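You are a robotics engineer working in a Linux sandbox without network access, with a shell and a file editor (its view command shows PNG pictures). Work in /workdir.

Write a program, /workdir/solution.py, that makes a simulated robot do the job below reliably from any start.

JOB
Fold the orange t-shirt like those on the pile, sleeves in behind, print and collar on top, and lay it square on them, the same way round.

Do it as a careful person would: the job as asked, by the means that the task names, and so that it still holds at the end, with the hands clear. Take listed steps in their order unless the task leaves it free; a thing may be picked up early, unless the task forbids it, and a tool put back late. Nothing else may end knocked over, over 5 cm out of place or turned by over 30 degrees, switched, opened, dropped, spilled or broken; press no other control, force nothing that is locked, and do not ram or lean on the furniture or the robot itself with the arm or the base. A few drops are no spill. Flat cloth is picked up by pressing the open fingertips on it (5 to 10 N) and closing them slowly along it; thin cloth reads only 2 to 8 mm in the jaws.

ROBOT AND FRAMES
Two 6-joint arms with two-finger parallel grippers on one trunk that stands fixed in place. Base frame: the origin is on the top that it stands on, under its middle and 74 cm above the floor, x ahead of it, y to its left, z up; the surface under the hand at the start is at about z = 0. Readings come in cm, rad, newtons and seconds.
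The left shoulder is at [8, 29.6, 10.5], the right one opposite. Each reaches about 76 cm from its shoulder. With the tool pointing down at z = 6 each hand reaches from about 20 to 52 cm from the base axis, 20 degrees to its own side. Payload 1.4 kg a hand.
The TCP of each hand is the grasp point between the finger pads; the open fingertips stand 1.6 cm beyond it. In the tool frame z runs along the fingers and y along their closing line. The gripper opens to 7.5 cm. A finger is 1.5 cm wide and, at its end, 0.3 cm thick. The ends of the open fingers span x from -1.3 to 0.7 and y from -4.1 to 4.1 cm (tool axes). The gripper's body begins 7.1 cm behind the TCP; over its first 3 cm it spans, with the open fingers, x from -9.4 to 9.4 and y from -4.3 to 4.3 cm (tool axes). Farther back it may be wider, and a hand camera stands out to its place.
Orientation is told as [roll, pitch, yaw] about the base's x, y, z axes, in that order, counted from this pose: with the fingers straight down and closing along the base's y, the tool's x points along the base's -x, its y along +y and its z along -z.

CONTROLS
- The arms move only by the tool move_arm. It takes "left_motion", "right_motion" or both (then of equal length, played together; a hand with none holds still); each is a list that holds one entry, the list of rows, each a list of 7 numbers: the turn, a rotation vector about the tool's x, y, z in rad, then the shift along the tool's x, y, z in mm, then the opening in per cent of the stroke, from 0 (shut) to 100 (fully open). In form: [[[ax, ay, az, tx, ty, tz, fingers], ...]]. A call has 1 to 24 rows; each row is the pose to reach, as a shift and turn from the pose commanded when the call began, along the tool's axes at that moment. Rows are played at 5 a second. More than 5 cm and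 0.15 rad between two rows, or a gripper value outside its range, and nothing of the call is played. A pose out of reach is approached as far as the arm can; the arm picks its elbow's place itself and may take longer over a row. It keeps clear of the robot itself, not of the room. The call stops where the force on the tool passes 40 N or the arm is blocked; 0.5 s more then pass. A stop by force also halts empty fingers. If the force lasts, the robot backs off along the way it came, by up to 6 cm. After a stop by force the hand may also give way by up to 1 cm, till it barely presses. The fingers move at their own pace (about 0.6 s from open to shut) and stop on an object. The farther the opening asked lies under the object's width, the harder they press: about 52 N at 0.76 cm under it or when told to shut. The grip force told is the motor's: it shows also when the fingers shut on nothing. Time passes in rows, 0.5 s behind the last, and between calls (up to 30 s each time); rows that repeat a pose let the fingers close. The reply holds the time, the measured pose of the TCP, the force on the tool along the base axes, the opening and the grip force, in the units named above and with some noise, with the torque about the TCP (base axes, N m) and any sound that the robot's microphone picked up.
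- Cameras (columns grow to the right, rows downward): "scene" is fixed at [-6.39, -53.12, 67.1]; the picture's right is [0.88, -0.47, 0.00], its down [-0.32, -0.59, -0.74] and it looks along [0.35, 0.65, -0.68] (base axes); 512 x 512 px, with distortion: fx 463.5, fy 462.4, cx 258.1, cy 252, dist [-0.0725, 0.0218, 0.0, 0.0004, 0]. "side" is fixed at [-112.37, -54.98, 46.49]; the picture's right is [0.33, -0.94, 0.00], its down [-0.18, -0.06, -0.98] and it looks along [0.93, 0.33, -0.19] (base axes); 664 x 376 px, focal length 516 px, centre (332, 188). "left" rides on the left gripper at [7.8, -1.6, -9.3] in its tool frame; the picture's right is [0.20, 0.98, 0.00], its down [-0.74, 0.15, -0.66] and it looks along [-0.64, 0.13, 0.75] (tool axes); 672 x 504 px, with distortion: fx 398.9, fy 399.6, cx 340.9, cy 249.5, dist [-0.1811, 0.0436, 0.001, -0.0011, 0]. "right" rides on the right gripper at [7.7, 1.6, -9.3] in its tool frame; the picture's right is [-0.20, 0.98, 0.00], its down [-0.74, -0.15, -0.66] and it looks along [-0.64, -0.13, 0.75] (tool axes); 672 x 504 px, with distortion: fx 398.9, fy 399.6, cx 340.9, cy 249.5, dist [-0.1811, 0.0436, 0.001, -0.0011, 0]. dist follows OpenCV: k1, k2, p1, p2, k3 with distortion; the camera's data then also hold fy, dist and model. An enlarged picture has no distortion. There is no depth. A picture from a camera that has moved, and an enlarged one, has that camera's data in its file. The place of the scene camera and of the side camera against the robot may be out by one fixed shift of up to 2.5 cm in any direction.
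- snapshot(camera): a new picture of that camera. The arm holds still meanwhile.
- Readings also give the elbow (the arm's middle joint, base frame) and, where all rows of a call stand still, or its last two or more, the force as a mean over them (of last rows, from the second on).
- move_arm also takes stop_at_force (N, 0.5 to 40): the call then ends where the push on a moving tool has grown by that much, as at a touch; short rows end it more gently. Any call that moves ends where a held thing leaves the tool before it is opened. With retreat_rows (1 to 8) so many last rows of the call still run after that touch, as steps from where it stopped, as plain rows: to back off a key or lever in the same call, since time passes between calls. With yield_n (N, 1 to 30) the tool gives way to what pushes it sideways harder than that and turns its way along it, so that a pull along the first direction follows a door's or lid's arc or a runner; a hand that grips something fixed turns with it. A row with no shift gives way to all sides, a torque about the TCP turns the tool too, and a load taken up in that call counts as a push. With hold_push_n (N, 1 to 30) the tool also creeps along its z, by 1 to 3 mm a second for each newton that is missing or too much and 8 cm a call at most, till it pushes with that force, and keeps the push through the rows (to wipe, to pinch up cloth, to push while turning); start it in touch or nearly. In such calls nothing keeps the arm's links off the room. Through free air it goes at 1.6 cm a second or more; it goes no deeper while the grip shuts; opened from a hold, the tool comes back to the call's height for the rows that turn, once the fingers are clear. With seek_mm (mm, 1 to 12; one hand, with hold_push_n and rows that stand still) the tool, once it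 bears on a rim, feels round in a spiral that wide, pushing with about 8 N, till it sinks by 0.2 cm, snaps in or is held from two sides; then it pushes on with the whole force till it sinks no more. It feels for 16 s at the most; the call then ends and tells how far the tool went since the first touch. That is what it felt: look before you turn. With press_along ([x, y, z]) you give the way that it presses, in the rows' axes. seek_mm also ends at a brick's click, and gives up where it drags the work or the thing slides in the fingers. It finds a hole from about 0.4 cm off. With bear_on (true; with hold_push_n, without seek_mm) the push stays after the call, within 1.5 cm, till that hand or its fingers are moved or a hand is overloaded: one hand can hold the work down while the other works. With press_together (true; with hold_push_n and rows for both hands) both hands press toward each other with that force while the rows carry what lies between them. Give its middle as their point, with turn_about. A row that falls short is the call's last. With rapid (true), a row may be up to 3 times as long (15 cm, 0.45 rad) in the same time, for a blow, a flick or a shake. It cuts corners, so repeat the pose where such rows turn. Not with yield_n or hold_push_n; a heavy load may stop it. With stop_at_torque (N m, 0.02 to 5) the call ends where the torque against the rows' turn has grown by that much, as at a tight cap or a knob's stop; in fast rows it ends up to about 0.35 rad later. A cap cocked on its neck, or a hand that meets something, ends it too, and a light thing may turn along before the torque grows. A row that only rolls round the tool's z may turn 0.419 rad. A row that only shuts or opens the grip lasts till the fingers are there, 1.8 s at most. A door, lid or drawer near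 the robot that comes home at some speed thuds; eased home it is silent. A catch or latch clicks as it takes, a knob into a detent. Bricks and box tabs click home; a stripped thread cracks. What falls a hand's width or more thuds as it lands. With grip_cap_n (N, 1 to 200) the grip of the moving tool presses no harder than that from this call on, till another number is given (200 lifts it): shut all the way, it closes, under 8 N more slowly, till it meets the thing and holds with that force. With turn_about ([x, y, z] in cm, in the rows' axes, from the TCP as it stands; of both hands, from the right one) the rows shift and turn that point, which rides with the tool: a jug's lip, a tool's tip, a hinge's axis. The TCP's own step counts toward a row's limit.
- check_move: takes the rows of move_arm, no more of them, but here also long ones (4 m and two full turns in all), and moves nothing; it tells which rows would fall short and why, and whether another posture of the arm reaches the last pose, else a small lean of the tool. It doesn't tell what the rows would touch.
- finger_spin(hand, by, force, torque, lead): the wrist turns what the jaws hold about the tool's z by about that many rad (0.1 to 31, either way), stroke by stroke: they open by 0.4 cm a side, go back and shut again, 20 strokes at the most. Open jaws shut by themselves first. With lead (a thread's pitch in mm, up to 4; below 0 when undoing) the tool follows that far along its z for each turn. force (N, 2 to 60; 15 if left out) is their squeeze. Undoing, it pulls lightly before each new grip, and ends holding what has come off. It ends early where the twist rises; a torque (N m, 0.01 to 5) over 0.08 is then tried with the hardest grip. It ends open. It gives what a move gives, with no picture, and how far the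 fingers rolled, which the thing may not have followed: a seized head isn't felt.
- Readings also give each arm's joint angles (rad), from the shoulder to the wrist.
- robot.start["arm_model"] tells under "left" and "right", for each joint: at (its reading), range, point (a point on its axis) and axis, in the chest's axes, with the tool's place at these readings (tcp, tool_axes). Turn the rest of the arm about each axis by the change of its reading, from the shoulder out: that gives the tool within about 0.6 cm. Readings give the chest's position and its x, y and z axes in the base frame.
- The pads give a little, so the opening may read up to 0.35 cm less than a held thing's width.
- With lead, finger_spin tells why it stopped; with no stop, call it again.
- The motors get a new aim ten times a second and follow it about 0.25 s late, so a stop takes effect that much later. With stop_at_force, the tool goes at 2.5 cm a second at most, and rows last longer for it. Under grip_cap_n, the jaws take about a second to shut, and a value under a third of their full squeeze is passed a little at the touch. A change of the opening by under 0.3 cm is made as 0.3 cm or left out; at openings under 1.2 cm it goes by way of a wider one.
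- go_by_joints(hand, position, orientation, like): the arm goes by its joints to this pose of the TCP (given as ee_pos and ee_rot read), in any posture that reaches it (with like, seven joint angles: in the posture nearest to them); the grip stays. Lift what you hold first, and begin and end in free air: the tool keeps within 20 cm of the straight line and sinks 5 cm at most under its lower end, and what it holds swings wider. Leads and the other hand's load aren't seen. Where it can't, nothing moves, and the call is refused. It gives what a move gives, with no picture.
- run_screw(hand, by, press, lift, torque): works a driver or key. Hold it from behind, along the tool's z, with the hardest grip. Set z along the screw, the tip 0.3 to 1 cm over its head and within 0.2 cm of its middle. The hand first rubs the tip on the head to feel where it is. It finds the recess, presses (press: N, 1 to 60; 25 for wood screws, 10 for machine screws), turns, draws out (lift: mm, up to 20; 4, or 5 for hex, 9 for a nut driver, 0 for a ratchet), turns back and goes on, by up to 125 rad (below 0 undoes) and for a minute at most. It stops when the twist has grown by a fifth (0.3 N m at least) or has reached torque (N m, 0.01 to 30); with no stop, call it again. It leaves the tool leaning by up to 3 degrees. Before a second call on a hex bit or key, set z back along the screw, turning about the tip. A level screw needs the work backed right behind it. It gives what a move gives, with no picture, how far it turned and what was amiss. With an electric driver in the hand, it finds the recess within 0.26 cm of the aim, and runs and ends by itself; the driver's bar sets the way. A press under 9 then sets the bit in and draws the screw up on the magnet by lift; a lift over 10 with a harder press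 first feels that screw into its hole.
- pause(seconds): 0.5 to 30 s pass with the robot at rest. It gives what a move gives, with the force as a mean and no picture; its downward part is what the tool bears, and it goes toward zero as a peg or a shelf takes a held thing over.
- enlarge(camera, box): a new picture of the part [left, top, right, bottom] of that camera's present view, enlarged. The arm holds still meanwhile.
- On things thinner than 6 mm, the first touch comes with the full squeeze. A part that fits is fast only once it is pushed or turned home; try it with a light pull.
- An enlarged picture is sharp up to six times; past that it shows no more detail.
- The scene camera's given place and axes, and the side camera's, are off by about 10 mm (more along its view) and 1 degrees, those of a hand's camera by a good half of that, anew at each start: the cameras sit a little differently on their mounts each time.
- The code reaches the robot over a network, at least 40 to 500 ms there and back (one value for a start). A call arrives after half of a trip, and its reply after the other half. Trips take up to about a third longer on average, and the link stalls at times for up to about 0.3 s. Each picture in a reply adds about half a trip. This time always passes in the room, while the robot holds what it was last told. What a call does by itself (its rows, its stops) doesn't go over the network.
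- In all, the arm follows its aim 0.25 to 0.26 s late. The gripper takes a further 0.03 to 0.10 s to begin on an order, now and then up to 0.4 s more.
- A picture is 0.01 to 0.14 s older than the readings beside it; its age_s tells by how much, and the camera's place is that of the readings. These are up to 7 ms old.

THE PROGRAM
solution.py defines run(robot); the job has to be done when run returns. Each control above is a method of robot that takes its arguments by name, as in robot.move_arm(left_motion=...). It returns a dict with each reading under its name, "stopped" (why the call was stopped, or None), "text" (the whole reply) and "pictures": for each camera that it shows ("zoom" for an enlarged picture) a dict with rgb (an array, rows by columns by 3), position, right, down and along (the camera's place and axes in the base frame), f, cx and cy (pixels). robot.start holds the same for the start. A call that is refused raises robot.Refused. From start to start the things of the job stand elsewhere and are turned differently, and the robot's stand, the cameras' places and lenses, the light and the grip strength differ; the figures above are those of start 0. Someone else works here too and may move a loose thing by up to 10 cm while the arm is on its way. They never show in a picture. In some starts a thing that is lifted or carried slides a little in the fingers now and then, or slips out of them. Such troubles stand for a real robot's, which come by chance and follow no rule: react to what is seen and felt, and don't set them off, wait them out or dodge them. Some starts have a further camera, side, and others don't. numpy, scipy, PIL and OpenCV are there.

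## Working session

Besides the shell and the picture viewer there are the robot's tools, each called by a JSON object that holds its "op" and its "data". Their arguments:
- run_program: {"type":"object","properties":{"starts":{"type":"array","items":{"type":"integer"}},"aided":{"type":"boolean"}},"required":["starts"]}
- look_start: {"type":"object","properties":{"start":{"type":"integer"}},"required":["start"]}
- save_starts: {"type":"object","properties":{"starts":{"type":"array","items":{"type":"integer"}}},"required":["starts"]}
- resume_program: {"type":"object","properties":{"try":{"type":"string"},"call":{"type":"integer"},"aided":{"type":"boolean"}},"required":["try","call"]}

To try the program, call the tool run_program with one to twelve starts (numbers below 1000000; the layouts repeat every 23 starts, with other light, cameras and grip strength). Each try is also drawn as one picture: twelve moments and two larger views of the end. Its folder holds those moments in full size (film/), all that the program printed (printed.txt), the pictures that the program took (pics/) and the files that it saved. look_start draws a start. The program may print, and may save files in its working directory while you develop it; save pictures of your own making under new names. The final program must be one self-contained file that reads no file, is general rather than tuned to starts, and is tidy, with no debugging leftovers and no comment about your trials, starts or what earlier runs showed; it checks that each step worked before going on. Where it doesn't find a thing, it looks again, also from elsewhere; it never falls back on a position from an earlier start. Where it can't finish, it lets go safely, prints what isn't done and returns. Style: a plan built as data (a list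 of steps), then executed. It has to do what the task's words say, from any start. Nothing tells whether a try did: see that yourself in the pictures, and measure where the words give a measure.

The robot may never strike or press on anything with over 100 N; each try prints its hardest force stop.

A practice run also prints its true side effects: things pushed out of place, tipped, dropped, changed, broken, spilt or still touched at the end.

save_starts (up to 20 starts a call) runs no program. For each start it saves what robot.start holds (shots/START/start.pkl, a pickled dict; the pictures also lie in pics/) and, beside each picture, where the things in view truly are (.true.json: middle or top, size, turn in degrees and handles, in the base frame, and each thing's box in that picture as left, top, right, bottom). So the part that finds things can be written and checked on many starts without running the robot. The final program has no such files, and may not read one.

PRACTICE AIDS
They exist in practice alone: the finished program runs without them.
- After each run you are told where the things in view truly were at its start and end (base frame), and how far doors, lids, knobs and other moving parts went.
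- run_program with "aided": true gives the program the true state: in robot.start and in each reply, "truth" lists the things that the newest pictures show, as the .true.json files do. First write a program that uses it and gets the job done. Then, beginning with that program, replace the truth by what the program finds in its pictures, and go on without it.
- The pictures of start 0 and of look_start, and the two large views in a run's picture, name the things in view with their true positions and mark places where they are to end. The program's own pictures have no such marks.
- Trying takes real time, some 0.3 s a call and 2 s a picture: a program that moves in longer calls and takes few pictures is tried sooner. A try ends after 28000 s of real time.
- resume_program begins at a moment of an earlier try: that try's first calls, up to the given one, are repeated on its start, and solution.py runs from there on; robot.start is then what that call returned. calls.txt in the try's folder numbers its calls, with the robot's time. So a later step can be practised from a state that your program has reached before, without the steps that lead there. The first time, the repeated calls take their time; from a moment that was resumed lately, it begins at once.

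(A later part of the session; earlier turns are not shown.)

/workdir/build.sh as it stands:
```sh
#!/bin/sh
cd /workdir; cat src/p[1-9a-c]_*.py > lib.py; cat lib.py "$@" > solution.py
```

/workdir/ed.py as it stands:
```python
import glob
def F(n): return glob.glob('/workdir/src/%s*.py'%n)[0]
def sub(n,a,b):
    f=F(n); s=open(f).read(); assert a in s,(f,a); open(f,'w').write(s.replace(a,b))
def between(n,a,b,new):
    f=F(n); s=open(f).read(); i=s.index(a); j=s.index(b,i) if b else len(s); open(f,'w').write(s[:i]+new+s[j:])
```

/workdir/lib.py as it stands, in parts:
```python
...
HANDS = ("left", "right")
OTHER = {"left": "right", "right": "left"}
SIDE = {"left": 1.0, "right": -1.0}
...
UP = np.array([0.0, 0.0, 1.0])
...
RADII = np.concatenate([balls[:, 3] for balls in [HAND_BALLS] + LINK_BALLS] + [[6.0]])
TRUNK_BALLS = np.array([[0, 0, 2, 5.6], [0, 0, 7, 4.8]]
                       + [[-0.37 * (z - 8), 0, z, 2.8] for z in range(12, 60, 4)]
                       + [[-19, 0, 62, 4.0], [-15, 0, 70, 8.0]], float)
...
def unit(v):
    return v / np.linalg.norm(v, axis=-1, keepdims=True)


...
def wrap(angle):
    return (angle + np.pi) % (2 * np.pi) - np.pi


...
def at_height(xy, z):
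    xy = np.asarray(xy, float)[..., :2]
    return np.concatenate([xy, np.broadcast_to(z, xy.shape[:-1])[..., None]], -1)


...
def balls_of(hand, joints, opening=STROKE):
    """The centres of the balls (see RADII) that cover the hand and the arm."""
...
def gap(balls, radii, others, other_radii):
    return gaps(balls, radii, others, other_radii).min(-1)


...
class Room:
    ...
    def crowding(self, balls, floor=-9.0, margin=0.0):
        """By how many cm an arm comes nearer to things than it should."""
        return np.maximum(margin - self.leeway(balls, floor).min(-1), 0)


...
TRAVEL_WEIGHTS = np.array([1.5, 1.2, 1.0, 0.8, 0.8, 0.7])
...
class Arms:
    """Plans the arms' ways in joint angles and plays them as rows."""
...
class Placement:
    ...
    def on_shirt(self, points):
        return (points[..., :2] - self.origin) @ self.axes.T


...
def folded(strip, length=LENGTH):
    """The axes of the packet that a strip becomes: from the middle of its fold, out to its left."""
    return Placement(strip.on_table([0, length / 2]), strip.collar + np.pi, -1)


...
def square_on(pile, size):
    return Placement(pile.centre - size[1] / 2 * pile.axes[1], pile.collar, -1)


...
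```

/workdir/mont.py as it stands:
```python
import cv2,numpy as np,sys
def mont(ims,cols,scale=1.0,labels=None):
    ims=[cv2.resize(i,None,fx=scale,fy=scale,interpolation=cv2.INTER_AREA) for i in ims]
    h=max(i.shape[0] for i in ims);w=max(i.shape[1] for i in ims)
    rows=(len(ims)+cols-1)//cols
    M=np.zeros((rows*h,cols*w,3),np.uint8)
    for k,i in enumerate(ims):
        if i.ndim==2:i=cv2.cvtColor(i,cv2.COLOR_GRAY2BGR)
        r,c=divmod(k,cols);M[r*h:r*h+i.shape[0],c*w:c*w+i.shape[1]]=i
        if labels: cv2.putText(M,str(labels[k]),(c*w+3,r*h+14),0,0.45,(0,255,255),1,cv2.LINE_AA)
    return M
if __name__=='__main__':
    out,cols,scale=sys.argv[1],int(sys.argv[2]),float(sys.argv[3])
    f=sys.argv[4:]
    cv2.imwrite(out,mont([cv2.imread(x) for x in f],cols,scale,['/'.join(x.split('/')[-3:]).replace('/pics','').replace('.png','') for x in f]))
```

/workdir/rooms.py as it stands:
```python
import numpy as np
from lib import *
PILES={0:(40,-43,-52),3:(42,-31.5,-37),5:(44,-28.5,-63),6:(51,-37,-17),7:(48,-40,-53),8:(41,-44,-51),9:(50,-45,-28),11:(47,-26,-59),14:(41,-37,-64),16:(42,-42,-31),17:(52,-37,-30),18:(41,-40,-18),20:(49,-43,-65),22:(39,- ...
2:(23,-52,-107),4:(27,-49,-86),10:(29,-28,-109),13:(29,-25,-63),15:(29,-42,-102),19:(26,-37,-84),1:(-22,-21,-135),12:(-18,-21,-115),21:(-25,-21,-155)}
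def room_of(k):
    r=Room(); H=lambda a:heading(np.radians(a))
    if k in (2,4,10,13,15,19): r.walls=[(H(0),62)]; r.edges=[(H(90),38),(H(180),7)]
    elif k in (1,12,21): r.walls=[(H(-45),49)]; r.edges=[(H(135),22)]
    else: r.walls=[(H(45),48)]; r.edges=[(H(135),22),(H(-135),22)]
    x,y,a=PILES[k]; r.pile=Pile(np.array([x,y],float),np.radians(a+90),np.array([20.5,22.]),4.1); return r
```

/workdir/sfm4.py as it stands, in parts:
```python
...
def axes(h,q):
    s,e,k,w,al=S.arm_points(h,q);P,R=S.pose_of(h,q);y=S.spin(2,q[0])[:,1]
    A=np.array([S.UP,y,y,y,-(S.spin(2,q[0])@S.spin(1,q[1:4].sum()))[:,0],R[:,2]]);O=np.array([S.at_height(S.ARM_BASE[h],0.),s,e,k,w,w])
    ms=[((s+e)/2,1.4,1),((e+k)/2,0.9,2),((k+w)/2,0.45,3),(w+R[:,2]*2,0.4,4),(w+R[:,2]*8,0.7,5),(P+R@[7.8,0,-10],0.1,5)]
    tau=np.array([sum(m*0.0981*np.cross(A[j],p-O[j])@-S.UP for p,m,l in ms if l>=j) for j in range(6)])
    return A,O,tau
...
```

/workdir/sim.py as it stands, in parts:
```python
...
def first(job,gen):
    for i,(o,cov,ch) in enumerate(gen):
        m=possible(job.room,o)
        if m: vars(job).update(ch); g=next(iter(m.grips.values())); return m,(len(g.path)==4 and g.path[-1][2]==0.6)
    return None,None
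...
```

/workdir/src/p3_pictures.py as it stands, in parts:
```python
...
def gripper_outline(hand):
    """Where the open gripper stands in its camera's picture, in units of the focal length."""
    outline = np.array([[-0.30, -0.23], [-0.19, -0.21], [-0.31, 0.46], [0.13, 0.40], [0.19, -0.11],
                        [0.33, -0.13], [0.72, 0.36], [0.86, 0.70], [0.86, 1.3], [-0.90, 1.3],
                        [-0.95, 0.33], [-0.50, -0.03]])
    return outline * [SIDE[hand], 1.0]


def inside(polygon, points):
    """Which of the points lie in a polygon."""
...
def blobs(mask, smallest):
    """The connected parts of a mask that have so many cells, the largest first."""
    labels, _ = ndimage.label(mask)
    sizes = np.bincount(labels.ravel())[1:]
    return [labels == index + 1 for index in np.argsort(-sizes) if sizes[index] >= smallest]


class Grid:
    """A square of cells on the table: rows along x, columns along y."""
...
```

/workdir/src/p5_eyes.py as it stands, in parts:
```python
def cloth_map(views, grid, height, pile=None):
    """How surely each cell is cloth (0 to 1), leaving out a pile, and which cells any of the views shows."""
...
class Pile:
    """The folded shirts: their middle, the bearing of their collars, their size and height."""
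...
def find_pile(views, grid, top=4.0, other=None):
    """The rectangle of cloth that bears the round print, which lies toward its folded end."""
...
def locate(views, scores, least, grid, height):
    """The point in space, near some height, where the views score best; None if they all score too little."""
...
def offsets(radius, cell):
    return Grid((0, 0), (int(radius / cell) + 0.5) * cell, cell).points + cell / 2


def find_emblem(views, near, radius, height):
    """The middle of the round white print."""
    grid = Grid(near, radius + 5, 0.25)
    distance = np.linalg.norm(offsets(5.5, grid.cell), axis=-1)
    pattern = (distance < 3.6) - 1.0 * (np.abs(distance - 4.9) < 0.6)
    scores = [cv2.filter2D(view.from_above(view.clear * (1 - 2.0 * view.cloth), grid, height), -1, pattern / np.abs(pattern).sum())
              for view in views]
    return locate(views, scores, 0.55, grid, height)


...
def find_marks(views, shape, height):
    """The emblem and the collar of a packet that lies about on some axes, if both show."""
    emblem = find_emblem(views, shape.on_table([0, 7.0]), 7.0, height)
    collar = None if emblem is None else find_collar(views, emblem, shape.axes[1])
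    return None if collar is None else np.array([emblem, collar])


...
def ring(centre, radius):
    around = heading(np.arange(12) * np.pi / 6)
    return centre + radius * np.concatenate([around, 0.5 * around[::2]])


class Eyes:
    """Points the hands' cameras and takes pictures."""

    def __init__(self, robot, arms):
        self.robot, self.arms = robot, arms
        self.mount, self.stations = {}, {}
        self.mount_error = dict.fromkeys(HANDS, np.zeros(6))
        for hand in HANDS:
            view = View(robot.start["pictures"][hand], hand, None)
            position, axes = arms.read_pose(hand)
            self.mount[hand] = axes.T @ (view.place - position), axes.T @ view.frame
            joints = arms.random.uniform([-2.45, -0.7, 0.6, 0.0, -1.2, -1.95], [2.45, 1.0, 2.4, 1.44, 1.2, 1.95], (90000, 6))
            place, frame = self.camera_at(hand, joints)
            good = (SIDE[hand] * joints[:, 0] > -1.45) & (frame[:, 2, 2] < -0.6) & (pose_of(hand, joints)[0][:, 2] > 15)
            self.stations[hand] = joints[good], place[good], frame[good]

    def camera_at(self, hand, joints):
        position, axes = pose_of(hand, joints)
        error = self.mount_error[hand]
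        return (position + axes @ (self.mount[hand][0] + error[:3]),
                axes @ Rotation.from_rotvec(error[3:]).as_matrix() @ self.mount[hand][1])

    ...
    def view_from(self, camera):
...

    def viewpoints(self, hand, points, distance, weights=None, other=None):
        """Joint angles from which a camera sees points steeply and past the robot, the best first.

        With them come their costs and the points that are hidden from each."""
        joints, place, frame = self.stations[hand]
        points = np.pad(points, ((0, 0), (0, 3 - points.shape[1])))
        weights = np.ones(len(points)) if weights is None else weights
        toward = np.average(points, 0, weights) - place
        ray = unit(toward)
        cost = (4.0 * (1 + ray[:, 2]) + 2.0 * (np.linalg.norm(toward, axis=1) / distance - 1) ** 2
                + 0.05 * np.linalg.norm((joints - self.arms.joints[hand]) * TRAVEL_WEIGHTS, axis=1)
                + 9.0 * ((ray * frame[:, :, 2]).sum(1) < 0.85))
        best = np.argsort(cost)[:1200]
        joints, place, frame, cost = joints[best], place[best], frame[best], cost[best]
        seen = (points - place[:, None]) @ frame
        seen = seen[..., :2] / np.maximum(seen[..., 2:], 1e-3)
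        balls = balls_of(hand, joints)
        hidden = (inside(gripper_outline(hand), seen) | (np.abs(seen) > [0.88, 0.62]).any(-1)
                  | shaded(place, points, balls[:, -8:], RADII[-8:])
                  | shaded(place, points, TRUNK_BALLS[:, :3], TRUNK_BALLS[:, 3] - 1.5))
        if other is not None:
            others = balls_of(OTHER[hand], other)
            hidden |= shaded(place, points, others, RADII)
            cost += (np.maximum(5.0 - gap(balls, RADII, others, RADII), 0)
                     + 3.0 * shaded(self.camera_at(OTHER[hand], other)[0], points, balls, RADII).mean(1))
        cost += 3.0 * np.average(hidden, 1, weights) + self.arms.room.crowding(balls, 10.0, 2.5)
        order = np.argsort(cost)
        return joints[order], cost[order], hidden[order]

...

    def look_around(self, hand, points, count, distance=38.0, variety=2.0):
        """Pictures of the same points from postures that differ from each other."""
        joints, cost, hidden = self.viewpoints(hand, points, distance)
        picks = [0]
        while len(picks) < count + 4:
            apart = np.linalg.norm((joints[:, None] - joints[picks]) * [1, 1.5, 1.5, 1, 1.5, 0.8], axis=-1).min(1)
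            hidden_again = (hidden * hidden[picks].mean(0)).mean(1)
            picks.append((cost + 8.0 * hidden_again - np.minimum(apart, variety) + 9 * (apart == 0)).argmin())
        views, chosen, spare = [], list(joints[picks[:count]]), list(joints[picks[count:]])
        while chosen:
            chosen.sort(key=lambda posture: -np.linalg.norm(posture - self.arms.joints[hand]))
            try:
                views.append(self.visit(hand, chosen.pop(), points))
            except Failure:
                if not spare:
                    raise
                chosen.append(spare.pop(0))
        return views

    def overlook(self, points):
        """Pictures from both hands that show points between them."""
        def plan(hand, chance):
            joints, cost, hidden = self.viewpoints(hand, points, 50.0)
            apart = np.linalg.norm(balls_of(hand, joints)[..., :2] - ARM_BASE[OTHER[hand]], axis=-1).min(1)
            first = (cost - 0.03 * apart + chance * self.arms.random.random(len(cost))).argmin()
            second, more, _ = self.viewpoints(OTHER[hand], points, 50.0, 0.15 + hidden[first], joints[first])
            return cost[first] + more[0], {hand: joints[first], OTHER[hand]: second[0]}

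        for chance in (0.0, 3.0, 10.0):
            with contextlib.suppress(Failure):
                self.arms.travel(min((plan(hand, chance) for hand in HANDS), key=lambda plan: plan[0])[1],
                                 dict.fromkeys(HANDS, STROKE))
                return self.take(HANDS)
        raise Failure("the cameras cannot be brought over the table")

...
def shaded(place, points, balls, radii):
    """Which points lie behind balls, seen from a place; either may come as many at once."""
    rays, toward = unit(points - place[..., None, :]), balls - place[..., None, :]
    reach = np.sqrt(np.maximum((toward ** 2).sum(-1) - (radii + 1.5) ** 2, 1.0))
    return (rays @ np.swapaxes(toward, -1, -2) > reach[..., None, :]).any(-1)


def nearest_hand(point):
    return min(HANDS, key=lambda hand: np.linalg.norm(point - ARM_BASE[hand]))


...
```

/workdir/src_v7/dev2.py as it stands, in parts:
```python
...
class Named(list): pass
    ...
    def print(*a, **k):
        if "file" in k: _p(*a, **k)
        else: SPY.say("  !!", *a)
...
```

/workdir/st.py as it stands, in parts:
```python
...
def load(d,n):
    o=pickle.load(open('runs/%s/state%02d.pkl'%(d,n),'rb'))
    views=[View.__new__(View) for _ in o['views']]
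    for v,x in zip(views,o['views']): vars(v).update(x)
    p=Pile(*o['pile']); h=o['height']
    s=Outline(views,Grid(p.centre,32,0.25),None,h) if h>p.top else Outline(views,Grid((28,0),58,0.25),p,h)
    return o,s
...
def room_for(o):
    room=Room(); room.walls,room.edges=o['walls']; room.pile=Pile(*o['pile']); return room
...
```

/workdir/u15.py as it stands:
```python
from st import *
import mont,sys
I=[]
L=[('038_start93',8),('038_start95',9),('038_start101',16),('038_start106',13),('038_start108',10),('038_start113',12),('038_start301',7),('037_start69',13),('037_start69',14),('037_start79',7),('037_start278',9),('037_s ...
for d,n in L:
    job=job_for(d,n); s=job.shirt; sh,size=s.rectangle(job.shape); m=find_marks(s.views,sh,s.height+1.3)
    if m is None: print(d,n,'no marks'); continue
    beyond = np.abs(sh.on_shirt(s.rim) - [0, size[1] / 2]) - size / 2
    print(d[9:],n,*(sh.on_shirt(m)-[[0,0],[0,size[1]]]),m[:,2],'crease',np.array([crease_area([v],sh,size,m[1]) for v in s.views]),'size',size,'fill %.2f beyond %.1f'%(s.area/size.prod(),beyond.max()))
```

View /workdir/v/m.png

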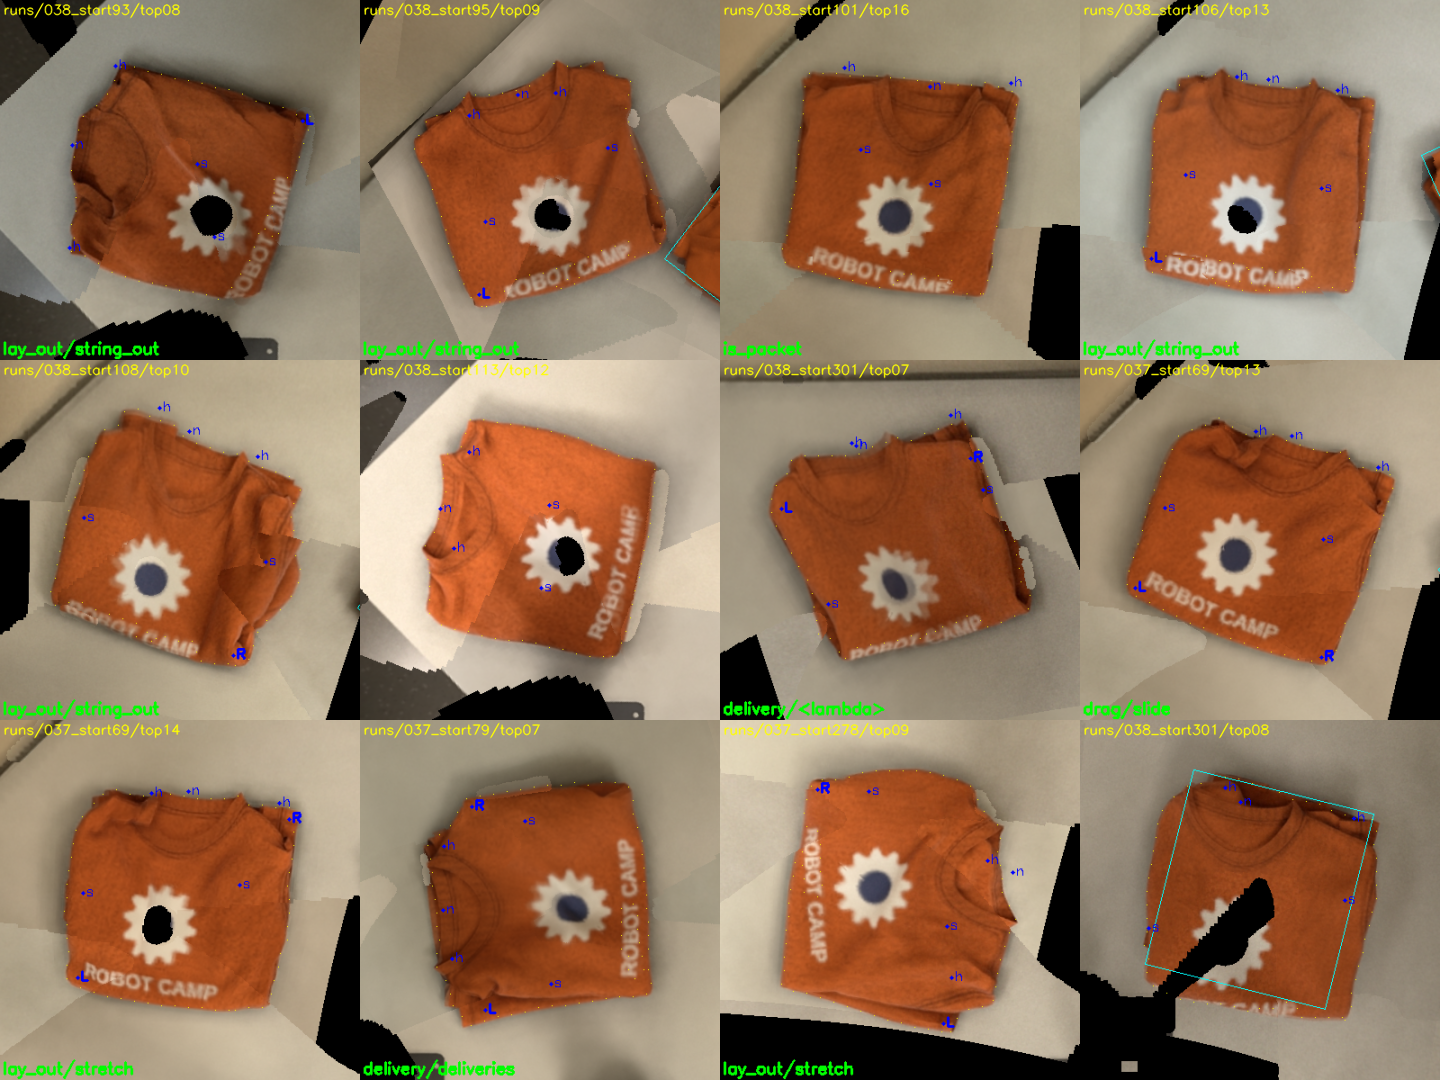

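```bash
cd /workdir && export OMP_NUM_THREADS=1 && cat > e43.py <<'EOF'
from ed import *
between('p5','def locate(','def offsets','''def locate(views, scores, least, grid, height):
    """The point in space, near some height, where the views score best; None if they all score too little."""
    def peak(score):
        return grid.points[blobs(score > 0.95 * score.max(), 1)[0]].mean(0)

    if np.max(scores) <= least:
        return None
    near = np.linalg.norm(grid.points - peak(max(scores, key=np.max)), axis=-1) < 3.0
    rows, sides = [0.3 * UP], [0.3 * height]
    for view, score in zip(views, near * scores):
        if score.max() > least:
            spot, weight = peak(score), min(2 * score.max() / least - 1.9, 1)
            slope = (view.place[:2] - spot) / (view.place[2] - height)
            rows += list(weight * np.c_[np.eye(2), -slope])
            sides += list(weight * (spot - slope * height))
    return np.linalg.lstsq(rows, sides, rcond=None)[0]


''')
EOF
python e43.py; ./build.sh; python u15.py | head -3; cat > lv.py <<'EOF'
# rebuild views from a run's log
from st import *
def log(d):
    f=open('runs/%s/log.pkl'%d,'rb')
    while True:
        try: yield pickle.load(f)
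        except EOFError: return
def views_of(d,want):
    o=pickle.load(open('runs/%s/state00.pkl'%d,'rb'))
    class R:
        start=o['start']
        def snapshot(s,camera): return s.now
    r=R(); arms=Arms(r,room_for(o)); eyes=Eyes(r,arms); arms.misread=o['arms']['misread']; eyes.mount_error=o['mount']; V=[]
    for n,(name,k,rep,tag) in enumerate(log(d)):
        if 'left_ee_pos' in rep: arms.reading=rep
        if name=='snapshot' and want(n,tag) and k['camera'] in HANDS:
            p=rep['pictures'][k['camera']]; p['rgb']=cv2.imdecode(p['png'],1); r.now=rep; V.append(eyes.view_from(k['camera']))
    return o,V
if __name__=='__main__':
    for d in sorted(glob.glob('runs/038_start*')):
        d=d[5:]; o,V=views_of(d,lambda n,t:t=='survey'); p0=Pile(*o['pile']); a=find_pile(V[:-3],Grid((15,-5),75,.5)); b=find_pile(V[-3:],Grid(p0.centre,28,.25),a.top if a else 4)
        q=o['piles'][0]; f=lambda p:None if not p else ((p.centre-q['centre'][:2])@p.axes.T,round(np.degrees(wrap(p.collar-np.radians(q['yaw']+90))),1),p.size,round(p.top,1))
        sh=square_on(p0,p0.size); m=find_marks(V[-3:],sh,4.1)
        print(d[9:],len(V),*(f(a) or [None]),'|',*(f(b) or [None]),'marks',*(() if m is None else (*(sh.on_shirt(m)-[[0,0],[0,p0.size[1]]]),m[:,2])),flush=True)
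EOF
time python lv.py
```

```text
93 8 [2.2 6.3] [ 1.5 -2.1] [2.6 1.2] crease [0.5 0.4] size [23.  22.6] fill 0.95 beyond 1.8
95 9 [-0.1  6.8] [-0.4 -1. ] [2.3 1. ] crease [0.  0.  0.2 0.2] size [23.5 21.9] fill 0.98 beyond 1.3
101 16 [-0.   7.2] [-1.8 -1.9] [2.6 1.5] crease [0. 0.] size [23.3 22.8] fill 1.00 beyond 0.7
101 27 [-1.4 -1.1] -3.0 [21.9 22.2] 3.5 | [-0.7 -0.6] -2.0 [20.9 22. ] 3.5 marks [1.  7.1] [ 1.4 -1.5] [4.  2.7]
102 27 [ 0.6 -0.8] -2.0 [20.6 22.1] 3.7 | None marks [1.4 6.8] [ 0.8 -1.1] [4.1 3.2]
103 27 [-1.  -0.7] -2.5 [21.4 21.6] 3.2 | [-0.4 -0.6] -4.0 [20.5 21.6] 3.3 marks [0.5 6.4] [ 1.2 -0.8] [4.  2.6]
106 27 [-0.3 -0.5] -3.0 [21.  21.3] 2.9 | [ 0.1 -0.5] -1.5 [20.7 22.6] 3.4 marks [0.6 7.1] [ 1.  -1.4] [3.7 2.4]
108 27 [-1.7 -2. ] -2.5 [21.5 22.1] 3.9 | [-1.5 -2. ] -2.0 [21.  22.4] 3.9 marks [0.7 7.2] [ 1.2 -1.2] [4.1 3.2]
113 31 [-0.4 -0.1] -1.5 [20.9 22.6] 4.3 | None marks [-0.1  7.4] [ 0.3 -1.7] [4.2 3.2]
301 27 [-0.6  0.2] -177.0 [20.6 22.3] 4.0 | [-0.7  0.2] 178.5 [20.4 22.6] 4.0 marks
92 27 [ 0.7 -0.5] -94.5 [22.4 21.5] 4.1 | [-0.3 -0.9] -3.5 [20.7 22.5] 4.2 marks [0.7 7.6] [ 0.9 -1. ] [4.2 3.2]
93 37 [-0.4 -0.6] -1.5 [20.8 22.4] 4.5 | None marks [0.3 7.3] [ 0.9 -1.3] [4.4 3.5]
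95 27 [0.2 1. ] -1.0 [21.3 21.5] 3.1 | [0.7 0.8] -1.5 [20.4 22.6] 3.1 marks [0.4 7.2] [ 0.7 -1.6] [4. 3.]
97 27 [-0.3 -0.8] -4.5 [21.4 22.3] 2.8 | [-0.2  0.4] 179.5 [20.7 23.3] 2.8 marks [0.1 7.6] [ 1.2 -1.6] [4.1 2.9]
98 27 [0.5 0.9] -0.5 [21.5 21.3] 2.7 | [1.3 0.7] -1.0 [21.2 22.8] 2.8 marks [0.8 7.6] [ 1.5 -1.6] [3.5 2.4]
real	0m23.550s
user	0m22.550s
sys	0m0.943s
```

```bash
cd /workdir && export OMP_NUM_THREADS=1 && cat > e44.py <<'EOF'
from ed import *
sub('p5','''    return locate(views, scores, 0.55, grid, height)''','''    return locate(views, (np.linalg.norm(grid.points - near, axis=-1) < radius) * scores, 0.55, grid, height)''')
EOF
python e44.py; ./build.sh; python u15.py | head -3; python lv.py
```

```text
93 8 [2.2 6.3] [ 1.5 -2.1] [2.6 1.2] crease [0.5 0.4] size [23.  22.6] fill 0.95 beyond 1.8
95 9 [-0.1  6.8] [-0.4 -1. ] [2.3 1. ] crease [0.  0.  0.2 0.2] size [23.5 21.9] fill 0.98 beyond 1.3
101 16 [-0.   7.2] [-1.8 -1.9] [2.6 1.5] crease [0. 0.] size [23.3 22.8] fill 1.00 beyond 0.7
101 27 [-1.4 -1.1] -3.0 [21.9 22.2] 3.5 | [-0.7 -0.6] -2.0 [20.9 22. ] 3.5 marks [1.  7.1] [ 1.4 -1.5] [4.  2.7]
102 27 [ 0.6 -0.8] -2.0 [20.6 22.1] 3.7 | None marks [1.4 6.8] [ 0.8 -1.1] [4.1 3.2]
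103 27 [-1.  -0.7] -2.5 [21.4 21.6] 3.2 | [-0.4 -0.6] -4.0 [20.5 21.6] 3.3 marks [0.5 6.4] [ 1.2 -0.8] [4.  2.6]
106 27 [-0.3 -0.5] -3.0 [21.  21.3] 2.9 | [ 0.1 -0.5] -1.5 [20.7 22.6] 3.4 marks [0.6 7.1] [ 1.  -1.4] [3.7 2.4]
108 27 [-1.7 -2. ] -2.5 [21.5 22.1] 3.9 | [-1.5 -2. ] -2.0 [21.  22.4] 3.9 marks [0.7 7.2] [ 1.2 -1.2] [4.1 3.2]
113 31 [-0.4 -0.1] -1.5 [20.9 22.6] 4.3 | None marks [-0.1  7.4] [ 0.3 -1.7] [4.2 3.2]
301 27 [ 0.6 -0.2] 3.0 [20.6 22.3] 4.0 | None marks
92 27 [-0.5 -0.7] -4.5 [21.5 22.4] 3.6 | [-0.2 -0.8] -2.0 [20.8 22.9] 3.8 marks [0.7 7.6] [ 0.9 -1. ] [4.2 3.2]
93 37 [-0.4 -0.6] -1.5 [20.8 22.4] 4.5 | None marks [0.3 7.3] [ 0.9 -1.3] [4.4 3.5]
95 27 [0.2 1. ] -1.0 [21.3 21.5] 3.1 | [0.7 0.8] -1.5 [20.4 22.6] 3.1 marks [0.4 7.2] [ 0.7 -1.6] [4. 3.]
97 27 [-0.3 -0.8] -4.5 [21.4 22.3] 2.8 | None marks [0.1 7.6] [ 1.2 -1.6] [4.1 2.9]
98 27 [0.5 0.9] -0.5 [21.5 21.3] 2.7 | [1.3 0.7] -1.0 [21.2 22.8] 2.8 marks [0.8 7.6] [ 1.5 -1.6] [3.5 2.4]
```

```bash
cd /workdir && export OMP_NUM_THREADS=1 && cat > u21.py <<'EOF'
from lv import *
F=[]
for k in (102,113,93,301):
    d='038_start%d'%k; o,V=views_of(d,lambda n,t:t=='survey'); p0=Pile(*o['pile']); g=Grid(p0.centre,28,.25)
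    cl,seen=cloth_map(V[-3:],g,3.); im=np.uint8(np.dstack([cl*255,seen*100,seen*0])); cv2.imwrite('/tmp/a%d.png'%k,cv2.resize(im[::-1,::-1],(672,504))); F.append('/tmp/a%d.png'%k)
    for i,v in enumerate(V[-3:]): cv2.imwrite('/tmp/a%d_%d.png'%(k,i),v.rgb[...,::-1]//np.where(v.clear,1,2)[...,None].astype(np.uint8)); F.append('/tmp/a%d_%d.png'%(k,i)); print(k,v.place-at_height(p0.centre,0))
os.system('rm -f v/m.png; python mont.py v/m.png 4 0.45 '+' '.join(F))
EOF
python u21.py
```

```text
102 [-1.7  0.8 42.3]
102 [  0.2 -10.2  38.9]
102 [ -7.8 -13.6  33.4]
113 [  1.9 -20.3  33.9]
113 [  5.7 -15.5  35.2]
113 [  0.7 -18.6  43.5]
93 [  2.4 -19.3  38.7]
93 [  6.  -13.6  32.8]
93 [ 10.2 -12.8  35.5]
301 [ 8.7 -2.8 37.5]
301 [-7.4  1.7 42. ]
301 [ 5.2  5.8 43.3]
```

View /workdir/v/m.png

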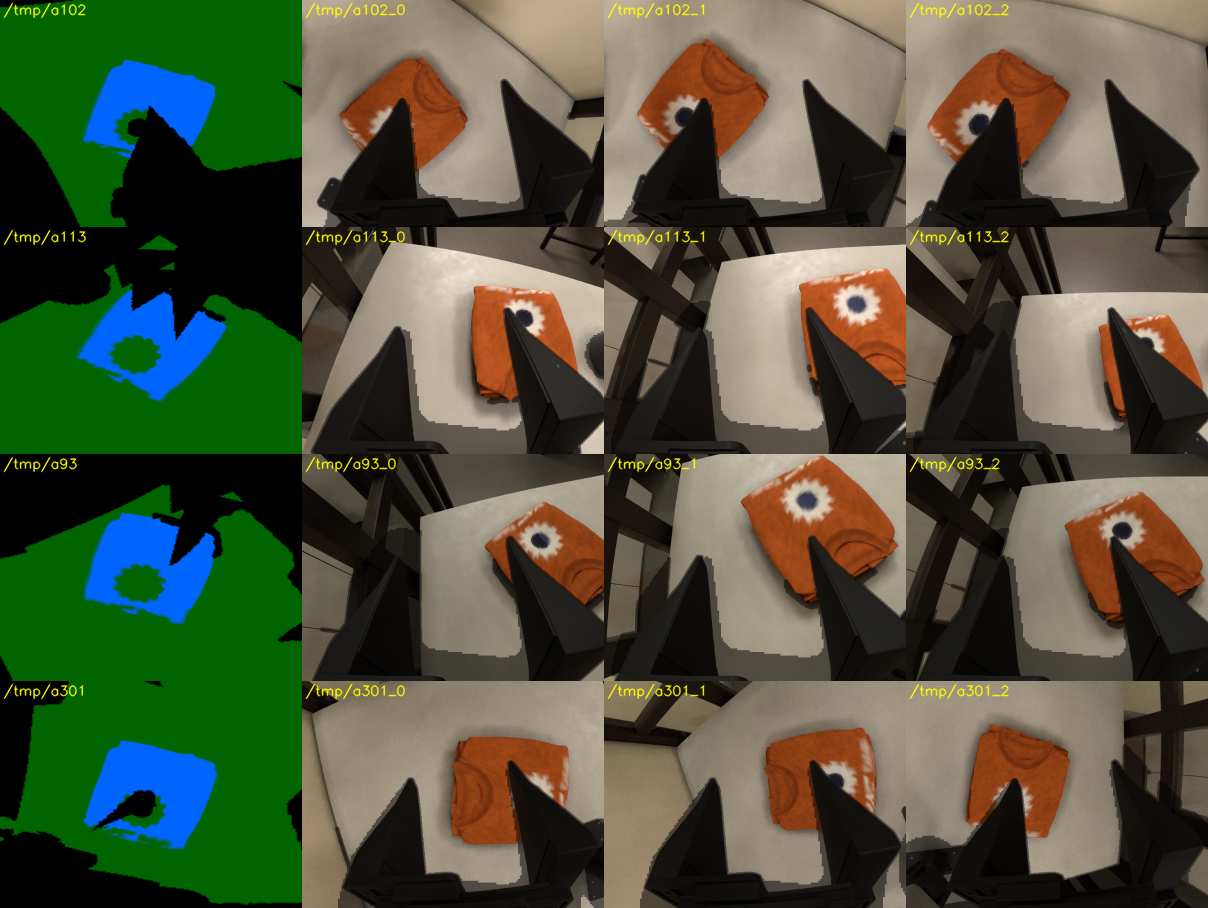

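```bash
cd /workdir && export OMP_NUM_THREADS=1 && cat > e45.py <<'EOF'
from ed import *
sub('p5','[0.3 * UP], [0.3 * height]','[0.45 * UP], [0.45 * height]')
sub('p5','''    def overlook(self, points):''','''    def close_ups(self, folded):
        """Pictures from right above folded cloth, given as a pile."""
        spots = Grid((0, 0), 0.7, 0.2).points.reshape(-1, 2) + 0.1
        points = at_height(folded.centre + spots * folded.size @ folded.axes, folded.top)
        return self.look_around(nearest_hand(folded.centre), points, 3, 46.0, 0.7)

    def overlook(self, points):''')
EOF
python e45.py; ./build.sh; cat > u22.py <<'EOF'
from st import *
import rooms
o=pickle.load(open('runs/038_start92/state00.pkl','rb'))
class R: start=o['start']
arms=Arms(R,None); eyes=Eyes(R,arms)
for k in range(23):
    arms.room=rooms.room_of(k); p=arms.room.pile; out=[]; H=[]
    def visit(hand,j,points):
        place,frame=eyes.camera_at(hand,j)
        def hid(P):
            s=(P-place)@frame; s=s[:,:2]/s[:,2:]; return inside(gripper_outline(hand),s)|(np.abs(s)>[.88,.62]).any(-1)
        H.append(hid(points)); e=hid(at_height(ring(p.centre-4*p.axes[1],5.5),6)).mean(); c=hid(at_height(ring(p.centre+7*p.axes[1],5.5),5)).mean()
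        out.append('%2.0fdeg z%2.0f h%.2f e%.1f c%.1f |'%(np.degrees(np.arctan2(np.linalg.norm(place[:2]-p.centre),place[2]-4)),place[2],H[-1].mean(),e,c))
    eyes.visit=visit; eyes.close_ups(p); print(k,*out,np.all(H,0).sum(),len(H[0]))
EOF
python u22.py
```

```text
0 16deg z42 h0.18 e0.6 c0.0 | 22deg z41 h0.18 e0.2 c0.0 | 28deg z40 h0.20 e0.0 c0.1 | 0 49
1 33deg z34 h0.27 e0.0 c0.6 | 27deg z33 h0.22 e0.0 c0.4 | 28deg z36 h0.22 e0.2 c0.8 | 3 49
2 21deg z37 h0.27 e0.1 c0.1 | 17deg z39 h0.20 e0.2 c0.0 | 15deg z40 h0.22 e0.2 c0.0 | 0 49
3 21deg z42 h0.14 e0.3 c0.0 | 23deg z40 h0.20 e0.0 c0.2 | 27deg z39 h0.16 e0.0 c0.1 | 0 49
4 11deg z40 h0.20 e0.4 c0.1 |  4deg z43 h0.20 e0.6 c0.0 | 14deg z40 h0.20 e0.3 c0.0 | 0 49
5  9deg z44 h0.20 e0.6 c0.0 | 18deg z40 h0.16 e0.2 c0.0 | 23deg z49 h0.14 e0.0 c0.0 | 0 49
6 17deg z42 h0.16 e0.0 c0.0 | 29deg z54 h0.14 e0.0 c0.0 | 37deg z45 h0.04 e0.0 c0.0 | 0 49
7 19deg z47 h0.20 e0.2 c0.1 | 23deg z42 h0.16 e0.0 c0.0 | 17deg z40 h0.20 e0.0 c0.2 | 0 49
8 18deg z42 h0.18 e0.5 c0.0 | 23deg z41 h0.18 e0.1 c0.0 | 29deg z47 h0.20 e0.0 c0.1 | 0 49
9 24deg z47 h0.14 e0.2 c0.0 | 16deg z42 h0.20 e0.5 c0.0 | 36deg z44 h0.04 e0.0 c0.0 | 0 49
10 21deg z34 h0.37 e0.0 c0.0 | 15deg z40 h0.27 e0.6 c0.1 |  4deg z42 h0.31 e0.8 c0.2 | 0 49
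11 19deg z40 h0.20 e0.3 c0.0 | 12deg z44 h0.18 e0.3 c0.0 | 22deg z44 h0.12 e0.1 c0.0 | 0 49
12 44deg z32 h0.29 e0.0 c0.4 | 24deg z33 h0.29 e0.1 c0.6 | 28deg z35 h0.35 e0.4 c0.7 | 5 49
13 21deg z39 h0.35 e0.0 c0.0 | 20deg z40 h0.20 e0.7 c0.0 |  4deg z42 h0.27 e0.8 c0.1 | 2 49
14 21deg z40 h0.20 e0.1 c0.1 | 15deg z42 h0.22 e0.6 c0.0 | 19deg z40 h0.16 e0.1 c0.0 | 0 49
15 34deg z32 h0.24 e0.6 c0.0 | 16deg z36 h0.20 e0.5 c0.0 | 10deg z38 h0.20 e0.2 c0.0 | 0 49
16 28deg z40 h0.14 e0.0 c0.0 | 22deg z40 h0.18 e0.4 c0.0 | 22deg z43 h0.27 e0.3 c0.4 | 0 49
17  9deg z44 h0.22 e0.8 c0.0 | 16deg z40 h0.16 e0.1 c0.0 | 19deg z42 h0.16 e0.0 c0.0 | 0 49
18 25deg z40 h0.20 e0.0 c0.0 | 26deg z40 h0.18 e0.1 c0.3 | 20deg z40 h0.16 e0.3 c0.0 | 0 49
19 17deg z38 h0.35 e0.6 c0.1 |  7deg z35 h0.22 e0.4 c0.0 |  2deg z38 h0.20 e0.5 c0.0 | 5 49
20 24deg z44 h0.24 e0.3 c0.4 | 24deg z42 h0.20 e0.0 c0.0 | 22deg z50 h0.14 e0.2 c0.0 | 0 49
21 29deg z39 h0.27 e0.2 c0.9 | 24deg z40 h0.43 e0.2 c0.3 | 31deg z36 h0.18 e0.1 c0.4 | 1 49
22 15deg z42 h0.20 e0.6 c0.0 | 20deg z40 h0.22 e0.4 c0.2 | 17deg z40 h0.22 e0.0 c0.0 | 1 49
```

```bash
cd /workdir && export OMP_NUM_THREADS=1 && cat > e46.py <<'EOF'
from ed import *
sub('p5','''class Eyes:
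''','''STATION_LIMITS = np.array([[-2.45, -0.7, 0.6, 0.0, -1.2, -1.95], [2.45, 1.0, 2.4, 1.44, 1.2, 1.95]])


class Eyes:
''')
sub('p5','arms.random.uniform([-2.45, -0.7, 0.6, 0.0, -1.2, -1.95], [2.45, 1.0, 2.4, 1.44, 1.2, 1.95], (90000, 6))','arms.random.uniform(*STATION_LIMITS, (90000, 6))')
between('p5','    def viewpoints(','    def visit(','''    def viewpoints(self, hand, points, distance, weights=None, other=None, refine=()):
        """Joint angles from which a camera sees points steeply and past the robot, the best first.

        With them come their costs and the points that are hidden from each."""
        points = np.pad(points, ((0, 0), (0, 3 - points.shape[1])))

        def aiming(joints, place, frame):
            toward = np.average(points, 0, weights) - place
            ray = unit(toward)
            return (4.0 * (1 + ray[:, 2]) + 2.0 * (np.linalg.norm(toward, axis=1) / distance - 1) ** 2
                    + 0.05 * np.linalg.norm((joints - self.arms.joints[hand]) * TRAVEL_WEIGHTS, axis=1)
                    + 9.0 * (((ray * frame[:, :, 2]).sum(1) < 0.85) | (SIDE[hand] * joints[:, 0] < -1.45)))

        def rate(joints):
            place, frame = self.camera_at(hand, joints)
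            cost, balls = aiming(joints, place, frame), balls_of(hand, joints)
            seen = (points - place[:, None]) @ frame
            seen = seen[..., :2] / np.maximum(seen[..., 2:], 1e-3)
            hidden = (inside(gripper_outline(hand), seen) | (np.abs(seen) > [0.88, 0.62]).any(-1)
                      | shaded(place, points, balls[:, -8:], RADII[-8:])
                      | shaded(place, points, TRUNK_BALLS[:, :3], TRUNK_BALLS[:, 3] - 1.5))
            if other is not None:
                others = balls_of(OTHER[hand], other)
                hidden |= shaded(place, points, others, RADII)
                cost += (np.maximum(5.0 - gap(balls, RADII, others, RADII), 0)
                         + 3.0 * shaded(self.camera_at(OTHER[hand], other)[0], points, balls, RADII).mean(1))
            return joints, cost + 3.0 * np.average(hidden, 1, weights) + self.arms.room.crowding(balls, 10.0, 2.5), hidden

        rated = rate(self.stations[hand][0][np.argsort(aiming(*self.stations[hand]))[:1200]])
        for spread in refine:
            more = self.arms.random.normal(np.repeat(rated[0][np.argsort(rated[1])[:80]], 12, 0), spread)
            rated = [np.concatenate(pair) for pair in zip(rated, rate(np.clip(more, *STATION_LIMITS)))]
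        return [values[np.argsort(rated[1])] for values in rated]

''')
sub('p5','def look_around(self, hand, points, count, distance=38.0, variety=2.0):','def look_around(self, hand, points, count, distance, variety=2.0, refine=()):')
sub('p5','joints, cost, hidden = self.viewpoints(hand, points, distance)\n','joints, cost, hidden = self.viewpoints(hand, points, distance, refine=refine)\n')
sub('p5','points, 3, 46.0, 0.7)','points, 3, 46.0, 0.7, (0.25, 0.15, 0.1))')
sub('p5','Grid((0, 0), 0.7, 0.2).points.reshape(-1, 2) + 0.1','offsets(0.62, 0.15).reshape(-1, 2)')
EOF
python e46.py; ./build.sh; time python u22.py
```

```text
0  6deg z45 h0.17 e0.5 c0.0 | 23deg z44 h0.07 e0.0 c0.0 | 13deg z44 h0.12 e0.2 c0.0 | 0 81
1 21deg z35 h0.17 e0.0 c0.6 | 16deg z42 h0.20 e0.1 c0.7 | 21deg z35 h0.21 e0.0 c0.0 | 0 81
2  8deg z40 h0.17 e0.3 c0.0 |  3deg z43 h0.21 e0.3 c0.0 | 15deg z33 h0.17 e0.1 c0.2 | 0 81
3  8deg z45 h0.12 e0.3 c0.0 | 17deg z43 h0.12 e0.3 c0.0 | 23deg z45 h0.11 e0.0 c0.0 | 0 81
4  9deg z41 h0.19 e0.2 c0.1 |  4deg z45 h0.25 e0.2 c0.2 |  7deg z44 h0.14 e0.4 c0.0 | 0 81
5 10deg z47 h0.12 e0.2 c0.0 | 16deg z39 h0.17 e0.2 c0.0 | 24deg z50 h0.07 e0.0 c0.0 | 0 81
6 12deg z47 h0.20 e0.3 c0.0 | 15deg z46 h0.11 e0.1 c0.0 | 26deg z48 h0.05 e0.0 c0.0 | 0 81
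7 15deg z45 h0.19 e0.1 c0.2 | 12deg z46 h0.11 e0.3 c0.0 | 22deg z44 h0.09 e0.0 c0.0 | 0 81
8 11deg z41 h0.12 e0.1 c0.0 | 15deg z45 h0.19 e0.3 c0.1 | 17deg z45 h0.10 e0.0 c0.0 | 0 81
9 19deg z41 h0.12 e0.1 c0.0 | 21deg z50 h0.07 e0.0 c0.0 | 23deg z49 h0.05 e0.0 c0.0 | 1 81
10 11deg z37 h0.28 e0.0 c0.0 | 14deg z40 h0.17 e0.4 c0.1 |  4deg z38 h0.22 e0.3 c0.1 | 0 81
11 14deg z41 h0.17 e0.1 c0.2 | 17deg z50 h0.07 e0.1 c0.0 | 23deg z45 h0.09 e0.0 c0.0 | 0 81
12 19deg z40 h0.30 e0.0 c0.3 | 17deg z34 h0.19 e0.1 c0.6 | 14deg z39 h0.17 e0.1 c0.7 | 0 81
13  2deg z41 h0.17 e0.6 c0.0 | 19deg z37 h0.14 e0.4 c0.0 |  9deg z35 h0.27 e0.1 c0.0 | 0 81
14 10deg z46 h0.12 e0.3 c0.0 | 16deg z41 h0.19 e0.3 c0.1 | 19deg z45 h0.16 e0.2 c0.0 | 0 81
15 12deg z39 h0.19 e0.3 c0.0 |  6deg z44 h0.17 e0.4 c0.0 |  9deg z37 h0.25 e0.2 c0.0 | 0 81
16 19deg z46 h0.14 e0.0 c0.2 | 12deg z48 h0.12 e0.1 c0.0 | 19deg z41 h0.11 e0.3 c0.0 | 0 81
17 14deg z52 h0.15 e0.2 c0.0 | 14deg z48 h0.14 e0.0 c0.0 | 29deg z55 h0.04 e0.0 c0.0 | 0 81
18 17deg z43 h0.15 e0.3 c0.0 | 11deg z48 h0.12 e0.1 c0.0 | 21deg z44 h0.11 e0.0 c0.0 | 0 81
19  2deg z44 h0.32 e0.4 c0.0 |  8deg z35 h0.20 e0.4 c0.0 |  3deg z39 h0.20 e0.4 c0.0 | 2 81
20 20deg z52 h0.14 e0.0 c0.0 | 10deg z44 h0.11 e0.2 c0.0 | 22deg z51 h0.09 e0.0 c0.0 | 0 81
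21 31deg z35 h0.16 e0.1 c0.2 | 21deg z41 h0.16 e0.0 c0.6 | 23deg z38 h0.16 e0.0 c0.2 | 0 81
22 15deg z41 h0.11 e0.3 c0.0 |  8deg z43 h0.19 e0.3 c0.0 | 18deg z42 h0.16 e0.3 c0.0 | 0 81
real	0m4.211s
user	0m4.121s
sys	0m0.080s
```

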